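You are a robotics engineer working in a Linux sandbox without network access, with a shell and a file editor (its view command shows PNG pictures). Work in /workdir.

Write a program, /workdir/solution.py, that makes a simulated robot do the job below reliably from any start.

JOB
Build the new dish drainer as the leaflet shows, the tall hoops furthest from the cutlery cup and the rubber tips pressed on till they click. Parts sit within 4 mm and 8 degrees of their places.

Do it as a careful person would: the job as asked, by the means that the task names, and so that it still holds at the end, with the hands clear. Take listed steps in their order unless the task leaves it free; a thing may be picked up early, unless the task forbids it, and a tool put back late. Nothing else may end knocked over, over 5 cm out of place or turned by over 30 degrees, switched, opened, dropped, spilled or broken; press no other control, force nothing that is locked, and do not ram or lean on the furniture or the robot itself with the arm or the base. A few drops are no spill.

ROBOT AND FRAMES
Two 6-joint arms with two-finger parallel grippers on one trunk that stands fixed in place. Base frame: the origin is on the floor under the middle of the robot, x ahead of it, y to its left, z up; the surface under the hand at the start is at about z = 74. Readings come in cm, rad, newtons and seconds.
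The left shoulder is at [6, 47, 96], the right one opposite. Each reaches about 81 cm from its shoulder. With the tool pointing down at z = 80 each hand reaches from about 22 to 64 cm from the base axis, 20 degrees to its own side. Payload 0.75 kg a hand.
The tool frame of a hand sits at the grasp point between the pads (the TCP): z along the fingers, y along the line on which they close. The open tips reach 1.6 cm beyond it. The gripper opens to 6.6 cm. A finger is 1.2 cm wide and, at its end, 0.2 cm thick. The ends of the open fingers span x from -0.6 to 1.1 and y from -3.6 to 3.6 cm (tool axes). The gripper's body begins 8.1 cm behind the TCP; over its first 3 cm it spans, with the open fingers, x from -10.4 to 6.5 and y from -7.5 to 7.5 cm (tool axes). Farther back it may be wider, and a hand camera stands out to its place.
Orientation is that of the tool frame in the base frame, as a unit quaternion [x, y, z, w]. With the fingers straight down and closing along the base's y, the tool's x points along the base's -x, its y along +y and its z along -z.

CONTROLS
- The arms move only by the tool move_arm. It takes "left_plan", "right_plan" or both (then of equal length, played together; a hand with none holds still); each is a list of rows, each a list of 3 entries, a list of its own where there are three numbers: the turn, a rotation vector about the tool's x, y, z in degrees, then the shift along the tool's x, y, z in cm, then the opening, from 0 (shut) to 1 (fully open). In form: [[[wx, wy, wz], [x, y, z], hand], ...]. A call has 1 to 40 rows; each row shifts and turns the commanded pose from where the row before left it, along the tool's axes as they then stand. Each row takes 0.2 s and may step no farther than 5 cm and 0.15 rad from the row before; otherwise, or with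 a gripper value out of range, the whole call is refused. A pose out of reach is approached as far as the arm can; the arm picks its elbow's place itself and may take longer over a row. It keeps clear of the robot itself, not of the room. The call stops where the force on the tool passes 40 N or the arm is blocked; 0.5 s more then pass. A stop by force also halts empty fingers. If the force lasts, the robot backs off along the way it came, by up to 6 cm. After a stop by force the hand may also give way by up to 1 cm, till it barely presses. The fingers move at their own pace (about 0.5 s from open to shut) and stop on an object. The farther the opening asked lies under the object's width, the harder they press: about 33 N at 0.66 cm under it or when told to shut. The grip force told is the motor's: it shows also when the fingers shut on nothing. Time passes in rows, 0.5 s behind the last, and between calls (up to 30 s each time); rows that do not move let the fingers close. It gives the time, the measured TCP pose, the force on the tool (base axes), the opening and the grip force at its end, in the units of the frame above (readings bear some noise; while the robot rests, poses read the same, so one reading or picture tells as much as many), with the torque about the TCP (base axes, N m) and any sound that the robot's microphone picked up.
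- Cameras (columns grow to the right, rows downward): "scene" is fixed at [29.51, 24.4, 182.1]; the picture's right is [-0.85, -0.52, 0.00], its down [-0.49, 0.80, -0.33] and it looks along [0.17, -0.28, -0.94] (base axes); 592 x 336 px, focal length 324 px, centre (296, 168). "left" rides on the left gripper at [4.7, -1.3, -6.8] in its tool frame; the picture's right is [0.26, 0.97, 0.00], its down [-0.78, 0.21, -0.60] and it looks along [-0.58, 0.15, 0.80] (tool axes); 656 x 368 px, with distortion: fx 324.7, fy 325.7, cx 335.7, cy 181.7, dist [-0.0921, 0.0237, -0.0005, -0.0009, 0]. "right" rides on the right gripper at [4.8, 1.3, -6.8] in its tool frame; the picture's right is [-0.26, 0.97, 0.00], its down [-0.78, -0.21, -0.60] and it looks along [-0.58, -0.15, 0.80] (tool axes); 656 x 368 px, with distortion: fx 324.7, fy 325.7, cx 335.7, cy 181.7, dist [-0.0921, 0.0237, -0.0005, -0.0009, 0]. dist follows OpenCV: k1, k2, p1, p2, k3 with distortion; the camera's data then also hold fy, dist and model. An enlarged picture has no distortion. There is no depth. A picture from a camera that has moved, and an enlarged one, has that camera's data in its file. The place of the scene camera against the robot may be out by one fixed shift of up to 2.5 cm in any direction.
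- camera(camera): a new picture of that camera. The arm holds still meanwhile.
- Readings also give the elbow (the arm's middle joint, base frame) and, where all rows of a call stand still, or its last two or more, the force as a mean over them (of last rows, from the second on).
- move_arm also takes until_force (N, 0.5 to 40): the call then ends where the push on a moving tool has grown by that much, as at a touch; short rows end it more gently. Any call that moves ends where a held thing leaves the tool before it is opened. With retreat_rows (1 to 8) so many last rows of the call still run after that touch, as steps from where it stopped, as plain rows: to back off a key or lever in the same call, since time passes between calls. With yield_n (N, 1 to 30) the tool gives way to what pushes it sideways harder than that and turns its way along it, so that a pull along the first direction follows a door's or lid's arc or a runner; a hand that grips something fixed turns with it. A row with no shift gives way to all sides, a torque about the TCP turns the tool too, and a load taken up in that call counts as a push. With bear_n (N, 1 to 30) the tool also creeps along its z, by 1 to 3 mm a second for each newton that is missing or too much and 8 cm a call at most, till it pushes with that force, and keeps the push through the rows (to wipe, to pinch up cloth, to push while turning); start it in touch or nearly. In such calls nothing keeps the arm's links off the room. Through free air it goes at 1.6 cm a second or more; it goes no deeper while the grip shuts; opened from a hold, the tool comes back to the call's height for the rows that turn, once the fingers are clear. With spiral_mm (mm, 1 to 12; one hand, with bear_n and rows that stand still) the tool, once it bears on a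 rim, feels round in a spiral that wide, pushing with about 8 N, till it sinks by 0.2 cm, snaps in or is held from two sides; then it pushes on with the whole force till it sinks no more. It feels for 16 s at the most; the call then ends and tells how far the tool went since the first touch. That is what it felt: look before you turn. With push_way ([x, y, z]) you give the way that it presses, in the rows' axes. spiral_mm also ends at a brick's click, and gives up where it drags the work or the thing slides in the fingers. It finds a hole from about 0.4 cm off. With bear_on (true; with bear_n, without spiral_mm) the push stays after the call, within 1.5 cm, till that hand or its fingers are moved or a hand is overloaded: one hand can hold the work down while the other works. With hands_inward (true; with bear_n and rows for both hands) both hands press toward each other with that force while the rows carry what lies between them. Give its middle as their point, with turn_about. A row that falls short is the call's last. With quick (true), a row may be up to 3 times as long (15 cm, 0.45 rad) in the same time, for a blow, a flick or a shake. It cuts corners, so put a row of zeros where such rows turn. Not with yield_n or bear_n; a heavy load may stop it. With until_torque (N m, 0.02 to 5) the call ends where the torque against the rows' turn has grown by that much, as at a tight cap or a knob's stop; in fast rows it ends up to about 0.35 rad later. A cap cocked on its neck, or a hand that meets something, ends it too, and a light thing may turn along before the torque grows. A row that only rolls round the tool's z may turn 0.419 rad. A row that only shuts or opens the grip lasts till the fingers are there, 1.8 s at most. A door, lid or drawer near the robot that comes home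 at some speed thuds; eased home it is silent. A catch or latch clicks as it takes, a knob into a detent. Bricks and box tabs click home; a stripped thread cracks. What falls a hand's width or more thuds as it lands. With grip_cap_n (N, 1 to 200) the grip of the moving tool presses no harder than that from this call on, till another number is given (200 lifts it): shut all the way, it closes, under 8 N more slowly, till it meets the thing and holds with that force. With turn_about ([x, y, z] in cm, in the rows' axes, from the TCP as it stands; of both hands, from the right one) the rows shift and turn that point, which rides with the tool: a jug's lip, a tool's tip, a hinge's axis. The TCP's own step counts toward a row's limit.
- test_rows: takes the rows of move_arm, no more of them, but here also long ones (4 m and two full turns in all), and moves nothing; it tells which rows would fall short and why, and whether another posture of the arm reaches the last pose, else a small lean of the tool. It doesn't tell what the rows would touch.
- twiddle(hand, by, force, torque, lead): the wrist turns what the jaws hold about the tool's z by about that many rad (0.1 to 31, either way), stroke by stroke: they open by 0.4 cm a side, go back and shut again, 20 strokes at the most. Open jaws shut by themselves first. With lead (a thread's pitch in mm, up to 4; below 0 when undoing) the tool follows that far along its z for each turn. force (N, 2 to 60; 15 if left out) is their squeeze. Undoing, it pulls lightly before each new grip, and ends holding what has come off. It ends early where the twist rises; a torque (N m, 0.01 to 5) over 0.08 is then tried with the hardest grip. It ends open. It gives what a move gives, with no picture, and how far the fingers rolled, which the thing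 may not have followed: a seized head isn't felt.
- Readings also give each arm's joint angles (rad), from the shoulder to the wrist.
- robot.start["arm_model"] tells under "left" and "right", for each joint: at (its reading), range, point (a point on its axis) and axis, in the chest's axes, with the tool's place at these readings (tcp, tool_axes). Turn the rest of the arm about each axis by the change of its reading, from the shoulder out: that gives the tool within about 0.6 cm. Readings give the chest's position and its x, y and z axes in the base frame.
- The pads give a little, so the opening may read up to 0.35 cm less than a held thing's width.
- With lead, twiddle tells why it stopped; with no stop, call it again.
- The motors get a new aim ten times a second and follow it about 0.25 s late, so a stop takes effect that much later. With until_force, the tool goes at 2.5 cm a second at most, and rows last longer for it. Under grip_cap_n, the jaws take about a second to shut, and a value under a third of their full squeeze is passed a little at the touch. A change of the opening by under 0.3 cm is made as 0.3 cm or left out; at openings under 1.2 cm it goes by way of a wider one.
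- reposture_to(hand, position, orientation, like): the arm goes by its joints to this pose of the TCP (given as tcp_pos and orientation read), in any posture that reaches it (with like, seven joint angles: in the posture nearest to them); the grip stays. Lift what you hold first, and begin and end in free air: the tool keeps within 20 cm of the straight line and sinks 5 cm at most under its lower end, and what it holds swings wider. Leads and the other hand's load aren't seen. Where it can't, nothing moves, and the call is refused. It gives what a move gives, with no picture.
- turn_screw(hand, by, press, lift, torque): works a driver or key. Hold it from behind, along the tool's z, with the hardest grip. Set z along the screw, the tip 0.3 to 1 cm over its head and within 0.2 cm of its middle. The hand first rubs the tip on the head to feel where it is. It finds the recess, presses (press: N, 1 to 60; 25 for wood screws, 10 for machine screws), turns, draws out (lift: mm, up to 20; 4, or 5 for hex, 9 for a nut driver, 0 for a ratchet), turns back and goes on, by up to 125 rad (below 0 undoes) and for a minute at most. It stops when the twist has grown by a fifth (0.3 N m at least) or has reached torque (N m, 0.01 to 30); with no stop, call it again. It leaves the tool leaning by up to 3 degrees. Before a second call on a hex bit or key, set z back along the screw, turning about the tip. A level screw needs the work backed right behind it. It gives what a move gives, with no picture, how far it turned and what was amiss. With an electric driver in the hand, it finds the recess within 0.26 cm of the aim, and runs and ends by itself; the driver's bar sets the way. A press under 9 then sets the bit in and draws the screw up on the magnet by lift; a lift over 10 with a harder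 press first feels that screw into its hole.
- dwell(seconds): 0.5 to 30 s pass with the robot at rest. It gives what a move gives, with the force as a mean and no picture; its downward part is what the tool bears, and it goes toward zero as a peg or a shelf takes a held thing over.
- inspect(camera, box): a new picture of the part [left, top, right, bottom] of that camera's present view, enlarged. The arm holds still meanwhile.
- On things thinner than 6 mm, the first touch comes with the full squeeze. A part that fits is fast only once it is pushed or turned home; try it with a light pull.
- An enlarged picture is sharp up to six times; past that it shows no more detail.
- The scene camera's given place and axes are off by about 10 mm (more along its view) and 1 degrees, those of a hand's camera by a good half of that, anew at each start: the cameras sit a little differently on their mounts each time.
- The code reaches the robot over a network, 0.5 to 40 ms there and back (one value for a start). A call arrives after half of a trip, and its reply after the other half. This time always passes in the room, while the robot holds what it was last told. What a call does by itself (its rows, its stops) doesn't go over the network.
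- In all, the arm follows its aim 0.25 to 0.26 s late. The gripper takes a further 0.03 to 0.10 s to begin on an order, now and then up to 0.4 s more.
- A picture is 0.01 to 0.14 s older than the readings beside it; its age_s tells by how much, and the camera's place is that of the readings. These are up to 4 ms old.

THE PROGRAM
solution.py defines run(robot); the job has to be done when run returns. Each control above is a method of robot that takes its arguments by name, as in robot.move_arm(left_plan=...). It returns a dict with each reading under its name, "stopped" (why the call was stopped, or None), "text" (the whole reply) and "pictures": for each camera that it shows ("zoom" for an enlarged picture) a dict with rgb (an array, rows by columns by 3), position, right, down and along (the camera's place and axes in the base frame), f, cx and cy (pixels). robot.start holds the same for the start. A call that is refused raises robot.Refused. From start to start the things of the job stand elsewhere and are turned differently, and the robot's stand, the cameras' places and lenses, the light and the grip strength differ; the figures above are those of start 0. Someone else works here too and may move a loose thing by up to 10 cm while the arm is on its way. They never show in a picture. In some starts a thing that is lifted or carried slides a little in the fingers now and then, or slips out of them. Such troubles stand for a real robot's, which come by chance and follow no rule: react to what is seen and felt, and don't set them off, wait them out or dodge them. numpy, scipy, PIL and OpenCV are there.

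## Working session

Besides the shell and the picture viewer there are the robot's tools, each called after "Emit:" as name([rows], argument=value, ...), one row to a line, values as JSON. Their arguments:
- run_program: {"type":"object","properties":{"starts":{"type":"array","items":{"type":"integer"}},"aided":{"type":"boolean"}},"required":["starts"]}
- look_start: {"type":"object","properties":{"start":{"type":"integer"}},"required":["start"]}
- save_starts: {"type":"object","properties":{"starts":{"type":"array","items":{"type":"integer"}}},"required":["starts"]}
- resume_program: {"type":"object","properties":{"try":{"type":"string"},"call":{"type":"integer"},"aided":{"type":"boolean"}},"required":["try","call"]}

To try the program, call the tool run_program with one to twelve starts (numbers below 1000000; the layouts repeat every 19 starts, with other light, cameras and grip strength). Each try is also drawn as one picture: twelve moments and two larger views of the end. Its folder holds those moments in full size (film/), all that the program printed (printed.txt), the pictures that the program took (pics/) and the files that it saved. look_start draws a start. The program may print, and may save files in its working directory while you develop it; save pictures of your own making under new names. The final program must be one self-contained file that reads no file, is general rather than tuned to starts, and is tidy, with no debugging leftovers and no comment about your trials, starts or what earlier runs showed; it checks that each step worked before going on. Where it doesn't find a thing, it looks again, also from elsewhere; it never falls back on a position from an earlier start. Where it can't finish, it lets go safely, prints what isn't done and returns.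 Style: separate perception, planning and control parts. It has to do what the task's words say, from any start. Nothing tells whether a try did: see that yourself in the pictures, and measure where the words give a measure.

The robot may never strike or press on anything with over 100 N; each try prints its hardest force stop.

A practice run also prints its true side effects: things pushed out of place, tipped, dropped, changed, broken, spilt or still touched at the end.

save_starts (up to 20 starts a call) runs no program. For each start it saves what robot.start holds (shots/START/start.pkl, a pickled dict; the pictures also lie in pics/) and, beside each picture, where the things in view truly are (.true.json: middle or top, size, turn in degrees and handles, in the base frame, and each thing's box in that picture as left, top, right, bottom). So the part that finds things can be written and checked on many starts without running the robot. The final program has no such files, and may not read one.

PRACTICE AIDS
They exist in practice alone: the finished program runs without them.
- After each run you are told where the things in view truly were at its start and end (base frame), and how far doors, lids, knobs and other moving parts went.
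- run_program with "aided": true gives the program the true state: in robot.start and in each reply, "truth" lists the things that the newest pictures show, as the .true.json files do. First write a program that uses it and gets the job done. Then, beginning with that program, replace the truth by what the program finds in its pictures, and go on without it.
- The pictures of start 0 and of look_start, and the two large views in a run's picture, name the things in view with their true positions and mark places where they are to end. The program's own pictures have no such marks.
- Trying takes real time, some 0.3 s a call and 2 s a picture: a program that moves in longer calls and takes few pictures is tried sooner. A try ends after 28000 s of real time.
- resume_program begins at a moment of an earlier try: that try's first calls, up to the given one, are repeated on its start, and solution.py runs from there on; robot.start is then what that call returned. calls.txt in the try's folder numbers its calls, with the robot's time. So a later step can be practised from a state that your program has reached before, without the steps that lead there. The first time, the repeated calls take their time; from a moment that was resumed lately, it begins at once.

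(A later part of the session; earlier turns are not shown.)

View /workdir/view/a.png

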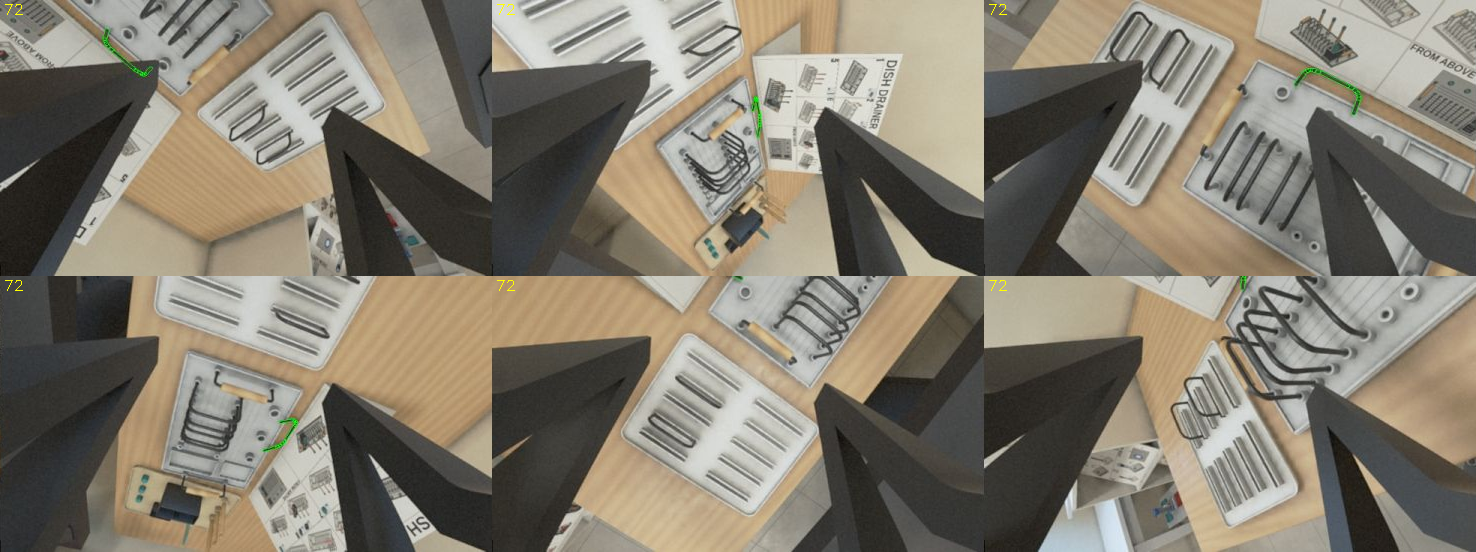

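View /workdir/view/t.png

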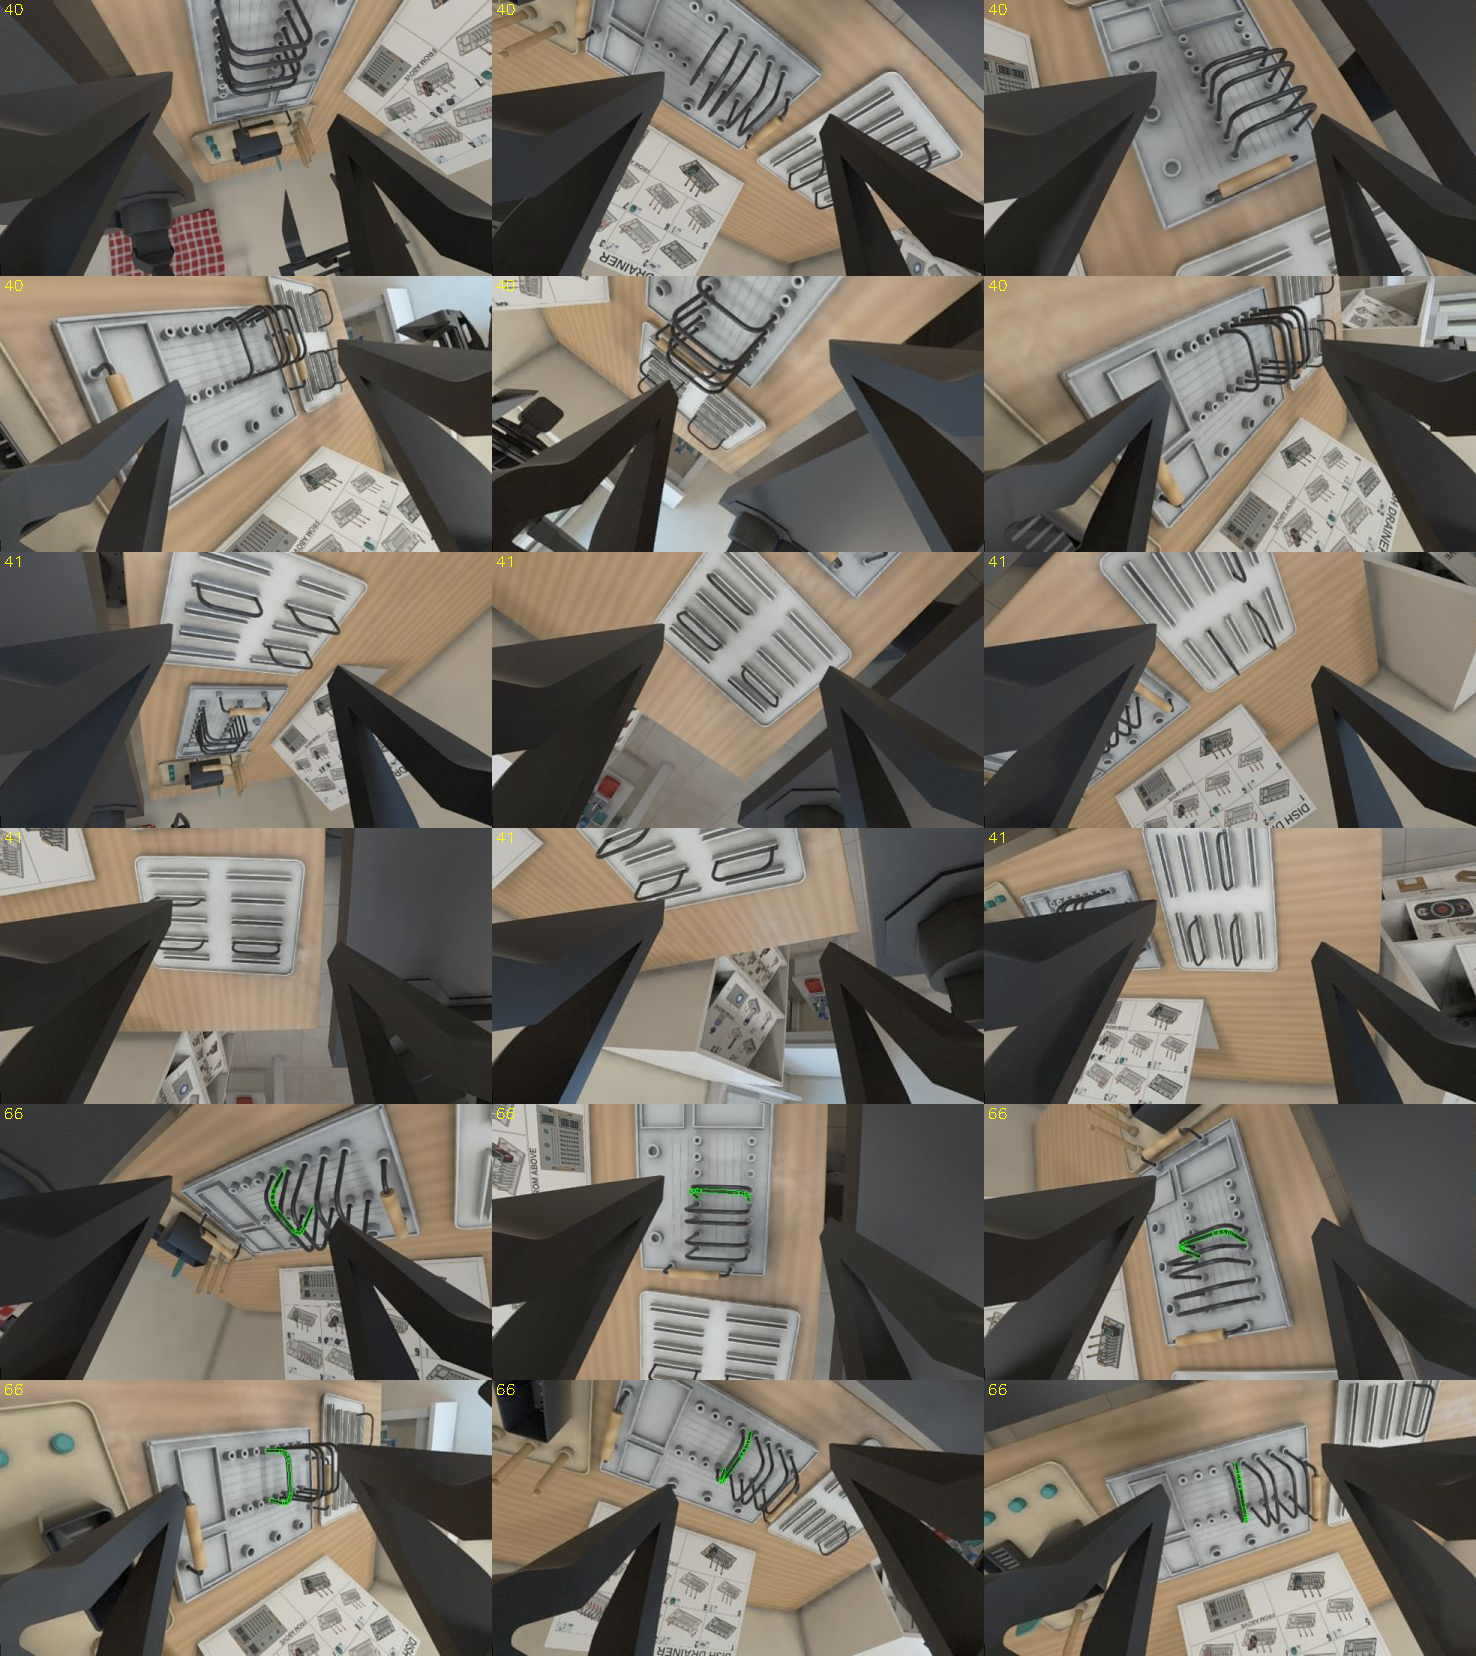

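```bash
cd /workdir && ls && wc -l src/*.py
```

```text
__pycache__
build.py
dev
lg.py
ln.sh
mk.sh
mont.py
pics
runs
sh.py
shots
solution.py
src
src_bak_040
src_bak_043
src_bak_049
src_bak_051
src_bak_060
st.sh
start0
tile.py
view
    38 src/00_head.py
   102 src/10_geometry.py
    81 src/15_body.py
    83 src/20_kit.py
    43 src/25_robot_shape.py
    92 src/30_kinematics.py
   127 src/40_view.py
   206 src/42_calib.py
   177 src/44_fit.py
   135 src/46_search.py
   202 src/50_world.py
    68 src/52_sights.py
   162 src/54_grasps.py
   180 src/56_plan.py
   155 src/70_arm.py
    67 src/72_mover.py
   228 src/74_inspector.py
   243 src/76_handler.py
   248 src/90_job.py
  2637 total
```

```bash
cd /workdir && cat src/46_search.py
```

```text
# ======================================================================================
# Perception: finding parts
# ======================================================================================
def spread_out(places, scores, count, cell=2.0, most=20):
    """Indices of the best scores, with no more than most of them from one cell of space."""
    order = np.argsort(-scores)
    cells = np.floor(places[order] / cell) @ [1, 1e3, 1e6]
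    grouped = np.argsort(cells, kind="stable")
    ranks = np.arange(len(cells)) - np.searchsorted(cells[grouped], cells[grouped])
    return order[np.sort(grouped[ranks < most])[:count]]


class Search:
    """Finds parts in a box by how surely their materials fill its cells in several views at once."""

    CELL = 0.35
    CONTRAST = {"black": 1.0, "beech": 0.5, "teal": 0.7}

    def __init__(self, views, low, high, table):
        self.views, self.low, self.table = views, np.asarray(low, float), table
        self.random = np.random.default_rng(0)
        cells = np.stack(np.meshgrid(*map(np.arange, low, high, [self.CELL] * 3), indexing="ij"), axis=-1)
        self.pixels = [view.project(cells).astype(np.float32) for view in views]
        self.scales = [view.focal[0] / np.linalg.norm(cells.mean(axis=(0, 1, 2)) - view.pose[:3, 3]) for view in views]

    def _filling(self, material, width):
        """From 0 to 1 for each cell: how surely it lies in a thing of this material that is no wider than width."""
        sums = 0
        for view, pixels, scale in zip(self.views, self.pixels, self.scales):
            hidden = (view.cover[..., 1] >= 0) & (view.cover[..., 1] != MATERIALS.index("deck"))
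            free = 1 - cv2.dilate(hidden.astype(np.uint8), np.ones((5, 5))).astype(np.float32)
            free[[0, -1]] = free[:, [0, -1]] = 0
            tone = cv2.GaussianBlur(view.tone(material), (0, 0), 0.8)
            rise = cv2.morphologyEx(tone, cv2.MORPH_TOPHAT, np.ones((int(width * scale) | 1,) * 2))
            filled = np.clip(rise / self.CONTRAST[material] * 1.5 - 0.5, 0, 1)
            sums = sums + sample(np.dstack([filled * free, free]), pixels)
        return sums[..., 0] / (sums[..., 1] + 0.7)

    def _scores(self, fillings, body, turns, places):
        total = 0
        for material, points in body.core.items():
            cells = ((points @ turns.swapaxes(1, 2) + (places - self.low)[:, None]) / self.CELL + 1.5).astype(int)
            filling = fillings[material]
            total = total + filling.take(np.ravel_multi_index(cells.T, filling.shape, mode="clip")).sum(axis=0)
        return total / sum(map(len, body.core.values()))

    def _proposals(self, body, upright):
        """Poses at which the body is well filled, the best first."""
        sides = np.sort(body.high - body.low)
        width = 3.0 * sides[0] + 1.5 if len(body.pieces) > 1 else 1.8 * sides[1]
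        fillings = {material: np.pad(self._filling(material, width), 1) for material in body.core}
        material, points = max(body.core.items(), key=lambda item: len(item[1]))
        seeds = (np.argwhere(fillings[material] > 0.4) - 1) * self.CELL + self.low
        if not len(seeds):
            return []
        random, count = self.random, 60000
        turns = Rotation.from_rotvec(np.outer(random.uniform(-np.pi, np.pi, count), Z))
        if not upright:
            rests = np.array([0 * X, X, -X, Y, -Y, 2 * X])[random.integers(6, size=count)] * np.pi / 2
            tilts = random.normal(size=(count, 3)) * random.uniform(0, 0.8, (count, 1)) ** 2
            turns = turns * Rotation.from_rotvec(tilts) * Rotation.from_rotvec(rests)
        turns = turns.as_matrix()
        places = random.choice(seeds, count) - np.einsum("nij,nj->ni", turns, random.choice(points, count))
        free = np.array([0, 0, 1, 1, 1, 0] if upright else [1] * 6)
        if upright:
            places[:, 2] = self.table + TRAY_FLOOR
        scores = self._scores(fillings, body, turns, places)
        best = spread_out(places + turns @ body.middle, scores, 600)
        turns, places, scores = turns[best], places[best], scores[best]
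        for size in np.geomspace(0.6, 0.1, 60):
            steps = random.normal(size=(len(best), 6)) * free * np.repeat([0.2, 1], 3) * size
            new_turns = Rotation.from_rotvec(steps[:, :3]).as_matrix() @ turns
            new_places = places + steps[:, 3:] + (turns - new_turns) @ body.middle
            new_scores = self._scores(fillings, body, new_turns, new_places)
            better = new_scores > scores
            turns[better], places[better], scores[better] = new_turns[better], new_places[better], new_scores[better]
        middles, chosen = places + turns @ body.middle, []
        for k in np.argsort(-scores):
            near = np.linalg.norm(middles[chosen] - middles[k], axis=1) < 1.5
            if scores[k] > 0.3 and not np.any(near & (turns[chosen, :, 2] @ turns[k, :, 2] > 0.8)):
                chosen.append(k)
        return [pose(turns[k], places[k]) for k in chosen]

    def stand(self, points, around, things):
        """The level pose near around at which these points are best filled with black, apart from known things."""
        for view in self.views:
            covered(view, things)
        reach, best = round(12 / self.CELL), (-np.inf, around)
        filling = np.pad(self._filling("black", 3.0), [(2 * reach, 2 * reach)] * 2 + [(0, 0)])
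        for turn in np.radians(np.arange(-30, 31)):
            frame = around @ pose(rot_z(turn))
            cells = ((apply(frame, points) - self.low) / self.CELL + 0.5).astype(int) + [reach, reach, 0]
            scores = sum(filling[x:x + 2 * reach + 1, y:y + 2 * reach + 1, z] for x, y, z in cells)
            if scores.max() > best[0]:
                cell = np.unravel_index(scores.argmax(), scores.shape)
                best = (scores.max(), shifted(frame, np.r_[np.subtract(cell, reach) * self.CELL, 0]))
        return best[1]

    def _fit(self, kind, guess, upright):
        """The fit of a part near this guess. One that is partly right is taken as the next guess."""
        body, best = kind.body, None
        for _ in range(4):
            if upright:
                floor = guess[2, 3] + holder_height(kind)
                subject = Subject(body, guess, guess, (0.03, 0.03, 0.1, 0.4, 0.4, 0.1), floor)
            else:
                spread = (min(1 / body.size, 0.3),) * 3 + (0.4,) * 3
                subject = Subject(body, guess, guess @ pose(None, body.middle), spread, 0)
            fit = Fit(self.views, subject)
            if best and fit.quality < best.quality + 0.02:
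                break
            best, guess = fit, fit.pose
            if not 0.2 < fit.quality < 0.8:
                break
        return best

    def find(self, kind, most, things, upright):
        """The poses of up to so many parts of this kind, apart from these known (body, pose) pairs."""
        for view in self.views:
            covered(view, things)
        body, found = kind.body, []
        guesses = self._proposals(body, True)[:2 * most + 6]
        guesses += [] if upright else self._proposals(body, False)[:2 * most + 20]
        # The dish is so nearly square that it fills much the same cells when turned by a quarter.
        guesses += [guess @ pose(rot_z(np.pi / 2)) for guess in guesses if kind is DISH]
        fits = [self._fit(kind, guess, upright) for guess in guesses]
        ratings = {fit: fit.quality * (min(fit.evenness / 0.6, 1) if kind is POST else 1)
                   for fit in fits if fit.quality}
        for fit in sorted(ratings, key=lambda fit: -ratings[fit] - 0.05 * kind.stands * fit.pose[2, 2]):
            core = apply(fit.pose, np.vstack(list(body.core.values())))
            taken = np.any([other.distances(apply(inverse(frame), core)) < 0
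                            for other, frame in things + [(body, frame) for frame in found]], axis=0)
            if ratings[fit] > (0.72 if fallen(fit.pose) else 0.53) and fit.doubt < 0.4 and taken.mean() < 0.1:
                found.append(fit.pose)
        return found[:most]
```

```bash
cd /workdir && cat src/54_grasps.py && cat src/56_plan.py
```

```text
# ======================================================================================
# Planning: grasps
# ======================================================================================
STAND_OFF = 4.5


class Grasp:
    """A tool pose in a part's frame. Risk rates how surely it holds, skew how badly it suits putting the part in."""

    def __init__(self, kind, frame, width, risk=0.0, skew=0.0):
        self.kind, self.frame, self.width, self.risk, self.skew = kind, frame, width, risk, skew
        self.opening = min(width + 1.25, FULL_OPENING)

    def moved(self, frame):
        """The same grasp, taken as sound, at another pose in the part's frame."""
        grasp = Grasp(self.kind, frame, self.width, self.risk, self.skew)
        grasp.fits = True
        return grasp

    def hand(self, hand, back=0.0):
        frame = backed(self.frame, back)
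        return [(palm_body(hand), frame), (finger_body(self.opening), frame)]

    def fits(self):
        """Whether the open hand gets there without touching the part."""
        return all(body.clearance(frame, self.kind.body.cloud, 1.0) > 0.25
                   for hand, back in [("left", 0), ("right", 0), ("left", STAND_OFF / 2)]
                   for body, frame in self.hand(hand, back))


def pinches(kind, point, outward, along, width, pitches, leans=(0,), risk=0.0, depths=(0.4, 1.0)):
    """Grasps of this point that come from outward, leaned about along and pitched toward it by these degrees."""
    for leaned, pitch, flip, depth in itertools.product(np.radians(leans), np.radians(pitches), (1, -1), depths):
        closing = cross(along, outward)
        turn = rotation(along * leaned) @ rotation(-closing * pitch) @ axes(-outward, flip * closing)
        slant = np.arccos(np.clip(-turn[2, 2], -1, 1))
        yield Grasp(kind, pose(turn, point) @ pose(None, [-0.15, 0, -depth]), width, risk + 0.5 * (depth - 0.4),
                    0.6 * slant ** 2 + 3 * turn[2, 1] ** 2 + 0.12 * np.hypot(*point[:2]))


@functools.cache
def grasps(kind):
    """All grasps of a kind of part, but for those that its turns give."""
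    top, wire, wide = kind.body.high[2], 0.55, range(-60, 61, 15)
    leans, flat = (-30, -15, 0, 15, 30), (-90, -60, 60, 90)
    if kind in (TALL_HOOP, LOW_HOOP):
        bar, slope = top - wire / 2, unit([1, 0, 1])
        sites = [([x, 0, bar], Z, X, wire, wide, leans) for x in (0, 1.2, 2.3)]
        sites += [([2.5, 0, bar - 2] + 2 * slope, slope, cross(Y, slope), wire, range(-45, 46, 15), (0,), 0.2),
                  ([4.5, 0, bar - 3], X, Z, wire, range(-45, 46, 15), (0,), 0.3)]
        sites += [(*site, wire, (-40, -20, 0, 20, 40), flat, 0.5, (1.4,))
                  for site in [([0, 0, bar], Z, X), ([4.5, 0, bar - 3.5], X, Z)]]
    elif kind is HANDLE:
        sites = [([x, 0, top - 0.8], Z, X, 1.6, wide, leans) for x in (0, 1.6, 3.1)]
        sites += [([x, 0, top - 0.8], Z, X, 1.6, (-40, -20, 0, 20, 40), flat, 0.3, (1.1,)) for x in (0, 2.5)]
    elif kind is POST:
        sites = [([0, 0, z], X, Z, 1.36, range(-45, 91, 15), (0,), 0.0, (0.4, 1.15)) for z in (10.2, 8.5, 6.3, 3.8)]
    elif kind is TIP:
        sites = [([0, 0, 1.15], X, Z, 1.86, range(-60, 91, 10), (0,), 0.0, (0.9, 1.15))]
    elif kind is LEDGE:
        sites = [([0, 0, top], Z, X, 0.33, range(-45, 46, 15), (0,), 0.0, (0.85,))]
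    elif kind is DIVIDER:
        sites = [([x, 0, top - 0.9], Z, X, 0.36, range(-75, 76, 15)) for x in (0, 0.8)]
        sites += [([1.5, 0, z], X, Z, 0.36, range(-45, 46, 15), (0,), 0.2) for z in (2.0, 5.5)]
        sites += [([0, 0, z], Y, Z, 4.8, range(-45, 46, 15), (0,), 0.6, (1.5,)) for z in (3.0, 5.0)]
    else:
        x, y, z = kind.body.high - [0.15, 0.15, 0.6]
        fine, depths = range(-60, 61, 5 if kind is DISH else 15), (1.2,) if kind is DISH else (0.3, 1.0)
        sites = [([share * x, 0, z], Z, X, 2 * y + 0.3, fine, (0,), 0.0, depths) for share in (0, 0.3, 0.6)]
        sites += [([x, share * y, z], Z, Y, 0.3, fine, (0,), 0.3, depths) for share in (-0.55, 0, 0.55)]
        sites += [([share * x, y, z], Z, X, 0.3, fine, (0,), 0.3, depths) for share in (-0.55, 0, 0.55)]
    return [grasp for site in sites for grasp in pinches(kind, *site)]


@functools.cache
def grasps_when_fallen(kind):
    """All grasps of a kind of part, with those that suit it when it lies on its side or upside down."""
    top, slight, flat = kind.body.high[2], (-40, -20, 0, 20, 40), [*range(-135, -44, 15), *range(45, 136, 15)]
    if kind in (TALL_HOOP, LOW_HOOP):
        places = [([x, 0, top - 0.275], Z, X) for x in (0, 2)] + [([4.5, 0, z], X, Z) for z in (1.2, top - 2.8)]
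        sites = [(*place, 0.55, slight, flat, 0.5, (1.4,)) for place in places]
    elif kind is HANDLE:
        sites = [([x, 0, top - 0.8], Z, X, 1.6, slight, flat, 0.3, (1.1,)) for x in (0, 3)]
        sites += [([5.5, 0, 1.5], X, Z, 0.55, slight, flat, 0.8, (1.4,))]
    elif kind is POST:
        sites = [([0, 0, z], X, Z, 1.36, range(-60, 61, 15), (0,), 0.2, (1.35,)) for z in (10.2, 8.5, 6.3, 3.8, 1.2)]
    elif kind is TIP:
        sites = [([0, 0, 1.0], X, Z, 1.86, range(-90, 91, 10), (0,), 0.2, (1.15, 1.35))]
    elif kind is DIVIDER:
        sites = [([0, 0, z], Y, Z, 4.8, range(-30, 31, 15), (0,), 0.7, (1.55,)) for z in (1.2, 7.0)]
    else:
        length, width = 2 * kind.body.high[:2]
        sites = [([x, 0, 0.8], -Z, X, width, range(-45, 46, 15), (0,), 0.5, (0.6,)) for x in (0, length / 3)]
        sites += [([length / 2 - 0.8, 0, top / 2], X, Z, width, range(-45, 46, 15), (0,), 0.5, (0.6,))]
    return grasps(kind) + [grasp for site in sites for grasp in pinches(kind, *site)]


def turns(kind):
    return np.array([pose(rot_z(2 * np.pi * k / kind.turns)) for k in range(kind.turns)])


def hands_apart(first, second, hand):
    """How far two hands stay from each other while a part goes from the first grasp, of this hand, to the second."""
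    least = 1.5
    for back, other_back in [(0, 0), (0, STAND_OFF / 2), (STAND_OFF / 2, 0), (0, STAND_OFF), (STAND_OFF, 0)]:
        for (body, frame), extra in zip(first.hand(hand, back), (0.6, 0.0)):
            points = np.vstack([apply(at, other.cloud) for other, at in second.hand(OTHER[hand], other_back)])
            least = body.clearance(frame, points, least + extra) - extra
            if least < 0:
                return least
    return least


# An arm with a grasp on a part that has the pose frame.
Hold = collections.namedtuple("Hold", "cost arm grasp frame")


class Stances:
    """The ways in which an arm can grip a part at one pose, or let it go there. Slack loosens the limits."""

    def __init__(self, space, choices, frame, slack=0.0):
        kind, chain, self.tightest = choices[0].kind, space.arm.chain, 0.15 - slack
        self.space, self.choices, self.frames, self.holds = space, choices, frame @ turns(kind), {}
        tools = self.frames @ np.array([grasp.frame for grasp in choices])[:, None]
        stops = np.array([tools] * 6)
        for stop, (back, rise) in zip(stops, [(0, 0), (0.5, 0), (1, 0), (0, 3), (0, kind.depth + 6), (1, 5)]):
            stop[..., :3, 3] += rise * Z - back * STAND_OFF * tools[..., :3, 2]
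        self.postures = chain.reach(stops)
        room = chain.room(self.postures).min(axis=0)
        lowest = (tools[..., 2, :3] @ finger_body(2.0).corners.T).min(axis=-1) + tools[..., 2, 3]
        usable = ((room > 0.01 - 0.15 * slack) & (abs(self.postures - self.postures[0]).max(axis=(0, -1)) < 0.9 + slack)
                  & (lowest > apply(frame, kind.body.corners)[:, 2].min() - 0.1 - 2 * slack))
        self.strain = np.where(usable, 3 * np.maximum(0.25 - room, 0) + 0.06 * self.postures[0, ..., 3] ** 2, np.inf)
        self.least = self.strain.min(axis=1)

    def hold(self, index):
        """The best hold with this one of the grasps; its cost is infinite if there is none."""
        if index not in self.holds:
            grasp = self.choices[index]
            best = Hold(np.inf, self.space.arm, grasp, None)
            for turn in np.argsort(self.strain[index]):
                if self.strain[index, turn] > best.cost - 0.2 or np.isinf(self.strain[index, turn]) or not grasp.fits:
                    break
                clearance = 0.9
                for q in self.postures[:4, index, turn]:
                    clearance = self.space.clearance(q, grasp.opening, clearance) if clearance > self.tightest else -1.0
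                cost = self.strain[index, turn] + 4 * (0.9 - clearance) ** 2
                if clearance > self.tightest and cost < best.cost:
                    best = Hold(cost, self.space.arm, grasp, self.frames[turn])
            self.holds[index] = best
        return self.holds[index]


class InAir:
    """Like Stances, for a part in the air: there the arm is free to use any of these grasps."""

    def __init__(self, arm, choices, frame=None):
        self.arm, self.choices, self.frame, self.least = arm, choices, frame, np.zeros(len(choices))

    def hold(self, index):
        return Hold(0.0 if self.choices[index].fits else np.inf, self.arm, self.choices[index], self.frame)
# ======================================================================================
# Planning: how a part gets to its place
# ======================================================================================
# A part is held by first, and goes to second by this way: "insert", "rest" or "pass".
Plan = collections.namedtuple("Plan", "cost first way second")
NO_PLAN = Plan(np.inf, None, None, None)


def cheapest(plans):
    return min(plans, key=lambda plan: plan.cost, default=NO_PLAN)


def hold_on_deck(world, arm):
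    """The best hold of this arm on the deck's ledge."""
    stances = Stances(Space(world, arm, others=[]), grasps(LEDGE), world.deck @ LEDGE_PLACE)
    hold = min(map(stances.hold, range(len(stances.choices))), key=lambda hold: hold.cost + hold.grasp.skew)
    if hold.frame is None:
        raise Trouble("the deck cannot be reached")
    return hold


class Planner:
    """Plans the way of one part to a pose: in one hand, from hand to hand, or by a rest on the table."""

    PASS_COST, REST_COST = 1.6, 2.5

    def __init__(self, world, part, goal, hold=None):
        self.world, self.part, self.goal, self.kind = world, part, goal, part.kind
        self.spaces = {hand: Space(world, arm, [part], [], loaded=False) for hand, arm in world.arms.items()}
        self.all = grasps(part.kind)
        if part.holder and not hold:
            hold = Hold(0.0, part.holder, part.grasp.moved(inverse(part.relative)), part.pose)
        self.starts = {hold.arm.hand: InAir(hold.arm, [hold.grasp], hold.frame)} if hold else self._stances(part.pose)

    def _ratings(self, choices, share):
        """The costs of these grasps, with this share of their skew. After mishaps, other grasps get their chance."""
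        chance = np.random.default_rng(self.part.mishaps).uniform(0, max(self.part.mishaps - 1, 0), len(choices))
        return np.array([grasp.risk + share * grasp.skew for grasp in choices]) + chance * (len(choices) > 1)

    def _stances(self, frame):
        choices = grasps_when_fallen(self.kind) if fallen(frame) else self.all
        return {hand: Stances(space, choices, frame, 0.1 * fallen(frame)) for hand, space in self.spaces.items()}

    def _carry(self, starts, frame, way):
        """The best plan that takes the part to frame in one hand."""
        best = NO_PLAN
        for hand, firsts in starts.items():
            seconds = Stances(self.spaces[hand], firsts.choices, frame, 0.15 if self.part.holder else 0.0)
            extras = self._ratings(firsts.choices, 1)
            bounds = extras + firsts.least + seconds.least
            for index in np.argsort(bounds):
                if bounds[index] >= best.cost - 0.1:
                    break
                second = seconds.hold(index)
                if extras[index] + second.cost < best.cost:
                    first = firsts.hold(index)
                    best = cheapest([best, Plan(extras[index] + first.cost + second.cost, first, way, second)])
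        return best

    def meeting(self, first, second):
        """A pose of the part in the air at which the arms of these two holds can both grip it, or None."""
        holds = (first, second)
        a, b = (hold.grasp.frame for hold in holds)
        own = pose(axes(a[:3, 2] + b[:3, 2] + 1e-3 * a[:3, 0], a[:3, 2] - b[:3, 2]), (a[:3, 3] + b[:3, 3]) / 2)
        frames = np.array([pose(rot_z(yaw) @ rot_x(roll) @ axes(bearing(0, tilt), Y * SIDE[first.arm.hand]), [x, 0, 0])
                           for yaw in (-0.4, 0, 0.4) for roll in (-0.4, 0, 0.4) for tilt in np.arange(-0.6, 2.0, 0.3)
                           for x in self.world.leaflet[0, 3] - np.array([12, 6, 0])]) @ inverse(own)
        frames[:, 2, 3] += self.world.table + 23
        postures = [hold.arm.chain.reach(frames @ np.array([hold.grasp.frame, backed(hold.grasp.frame, 9)])[:, None])
                    for hold in holds]
        room = np.min([hold.arm.chain.room(qs).min(axis=0) for hold, qs in zip(holds, postures)], axis=0)
        costs = sum(0.1 * qs[0, :, 3] ** 2 + 0.02 * qs[0, :, 5] ** 2 for qs in postures) - 2 * np.minimum(room, 0.45)
        for k in [k for k in np.argsort(costs) if room[k] > 0.08][:25]:
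            stands = [(qs[0, k], hold.grasp.opening) for hold, qs in zip(holds, postures)]
            if all(self.spaces[hold.arm.hand].roomy(*stand) for hold, stand in zip(holds, stands)):
                beside = Space(self.world, second.arm, self.world.parts, first.arm.shape(*stands[0]))
                if beside.clearance(*stands[1]) > 0.3:
                    return frames[k]
        return None

    def _pairs(self, firsts, seconds, extras):
        """Pairs of holds whose hands come from different sides, with their costs; roughly the cheapest first."""
        own = np.array([grasp.frame for grasp in firsts.choices])[:, None, None]
        first_extras, alike = self._ratings(firsts.choices, 0.1), turns(self.kind)[::max(1, self.kind.turns // 12)]
        frames = alike @ np.array([grasp.frame for grasp in self.all])[:, None]
        spread = np.arccos(np.clip(np.sum(frames[..., :3, 2] * own[..., :3, 2], axis=-1), -1, 1))
        apart = np.linalg.norm(frames[..., :3, 3] - own[..., :3, 3], axis=-1) * np.sin(spread / 2)
        costs = self.PASS_COST + first_extras[:, None, None] + extras[:, None] + 0.8 * np.maximum(1.3 - spread, 0)
        bounds = costs + firsts.least[:, None, None] + seconds.least[:, None]
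        bounds = np.where((spread > 0.7) & (apart > 1.5), bounds, np.inf)
        order = np.argsort(bounds, axis=None)[:np.isfinite(bounds).sum()]
        for i, k, turn in zip(*np.unravel_index(order, bounds.shape)):
            second = seconds.hold(k)
            if np.isfinite(second.cost) and np.isfinite((first := firsts.hold(i)).cost):
                yield (bounds[i, k, turn], costs[i, k, turn] + first.cost + second.cost,
                       first, second._replace(grasp=second.grasp.moved(frames[k, turn])))

    def _pass(self, firsts, seconds, extras, limit):
        """The best plan that costs less than limit and passes the part from one hand to the other."""
        best, patience = NO_PLAN._replace(cost=limit), 6000
        for bound, cost, first, second in self._pairs(firsts, seconds, extras):
            if bound >= best.cost - 0.2 or patience < 0:
                break
            if cost < best.cost - 0.1:
                clearance = hands_apart(first.grasp, second.grasp, first.arm.hand)
                cost, patience = cost + 1.5 * (1.5 - clearance) ** 2, patience - (8 if best.way else 1)
                if clearance > 0.5 and cost < best.cost:
                    frame, patience = self.meeting(first, second), patience - 20
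                    best = best if frame is None else Plan(cost, first, "pass", second._replace(frame=frame))
        return best if best.way else NO_PLAN

    def _passes(self, limit):
        for hand, firsts in self.starts.items():
            seconds = Stances(self.spaces[OTHER[hand]], self.all, self.goal)
            yield self._pass(firsts, seconds, self._ratings(self.all, 1), limit)

    def _relays(self):
        """Plans that pass the part to the other hand, only to take it back with a better grasp."""
        random = np.random.default_rng(0)
        for _, (hand, firsts) in itertools.product(range(6), self.starts.items()):
            extras = self._ratings(self.all, 0) + random.exponential(20, len(self.all))
            there = self._pass(firsts, InAir(self.world.arms[OTHER[hand]], self.all), extras, np.inf)
            if there.way:
                back = Planner(self.world, self.part, self.goal, there.second).plan(roundabout=False)
                if back.way:
                    yield there._replace(cost=there.cost + back.cost)

    def _set_downs(self, turn, room=19.0):
        """Plans that set the part down, so turned against the deck, on the free table in front of that."""
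        world, corners = self.world, self.kind.body.corners @ turn.T
        low, high = corners.min(axis=0), corners.max(axis=0)
        for u, v in sorted(itertools.product((0, -5, 5, -10, 10), (2.5, 4)), key=lambda spot: abs(spot[0]) - spot[1]):
            spot = world.deck @ pose(turn, [u - (low[0] + high[0]) / 2, -12 - v - high[1], -low[2]])
            outline = apply(spot, self.kind.body.box)
            if outline[:, 0].min() > world.leaflet[0, 3] - room and all(
                    body.clearance(frame, outline, 9) > 2.3 for body, frame in world.things([self.part])):
                if (down := self._carry(self.starts, spot, "rest")).way:
                    yield down

    def _rests(self):
        """Plans that stand the part on the table, where a hand can take it on."""
        for down in self._set_downs(np.eye(3)):
            if (on := self._carry(self._stances(down.second.frame), self.goal, "insert")).way:
                yield down._replace(cost=self.REST_COST + down.cost + on.cost)

    def _layings(self):
        """Plans that lay a fallen part on its side, at a place and in a direction from which it can be taken on."""
        for yaw, side in itertools.product(np.radians(range(0, 360, 45)), (rot_x(np.pi / 2), rot_y(np.pi / 2))):
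            if self.kind.body.hollow or side[0, 0] > 0.5:
                for down in itertools.islice(self._set_downs(rot_z(yaw) @ side), 0, None, 3):
                    on = copy.copy(self)
                    on.starts = self._stances(down.second.frame)
                    if (onward := on.plan(roundabout=False)).way:
                        yield down._replace(cost=self.REST_COST + down.cost + onward.cost)

    def way_down(self):
        """The plan that gets a held part out of the hand: back to where it was taken from, or onto the table,
        either as it rests best or as it hangs from a hand that points down, or else back however it sits by now."""
        part = self.part
        if (back := self._carry(self.starts, part.home, "rest")).way:
            return back
        rests = [np.eye(3)] if self.kind.stands else [rot_x(np.pi / 2), rot_x(-np.pi / 2)]
        hanging = [rot_y(pitch) @ axes(-Z, Y) @ part.relative[:3, :3] for pitch in (0, 0.5, -0.5)]
        yaws = [rot_z(yaw) for yaw in np.radians([0, 180, 90, 270, 45, 135, 225, 315])]
        downs = (down for turn in rests + hanging for yaw in yaws for down in self._set_downs(yaw @ turn, 20.7))
        askew = part.home @ part.grasp.frame @ part.relative
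        sunk = apply(part.home, part.body.corners)[:, 2].min() - apply(askew, part.body.corners)[:, 2].min()
        return next(downs, None) or self._carry(self.starts, shifted(askew, max(sunk, 0) * Z), "rest")

    def plan(self, limit=np.inf, roundabout=True):
        """The best plan, if it costs less than limit. Roundabout ways are sought only where there is no other."""
        best = self._carry(self.starts, self.goal, "insert")
        if self.kind is not TIP and min(best.cost, limit) > self.PASS_COST + 0.5:
            best = cheapest([best, *self._passes(min(best.cost, limit))])
        if self.kind.stands and min(best.cost, limit) > self.REST_COST + 1.5:
            best = cheapest([best, *itertools.islice(self._rests(), 2)])
        if roundabout and np.isinf(min(best.cost, limit)):
            best = next(itertools.chain(self._relays() if self.kind is not TIP else (),
                                        self._layings() if fallen(self.part.pose) else ()), NO_PLAN)
        return best
```

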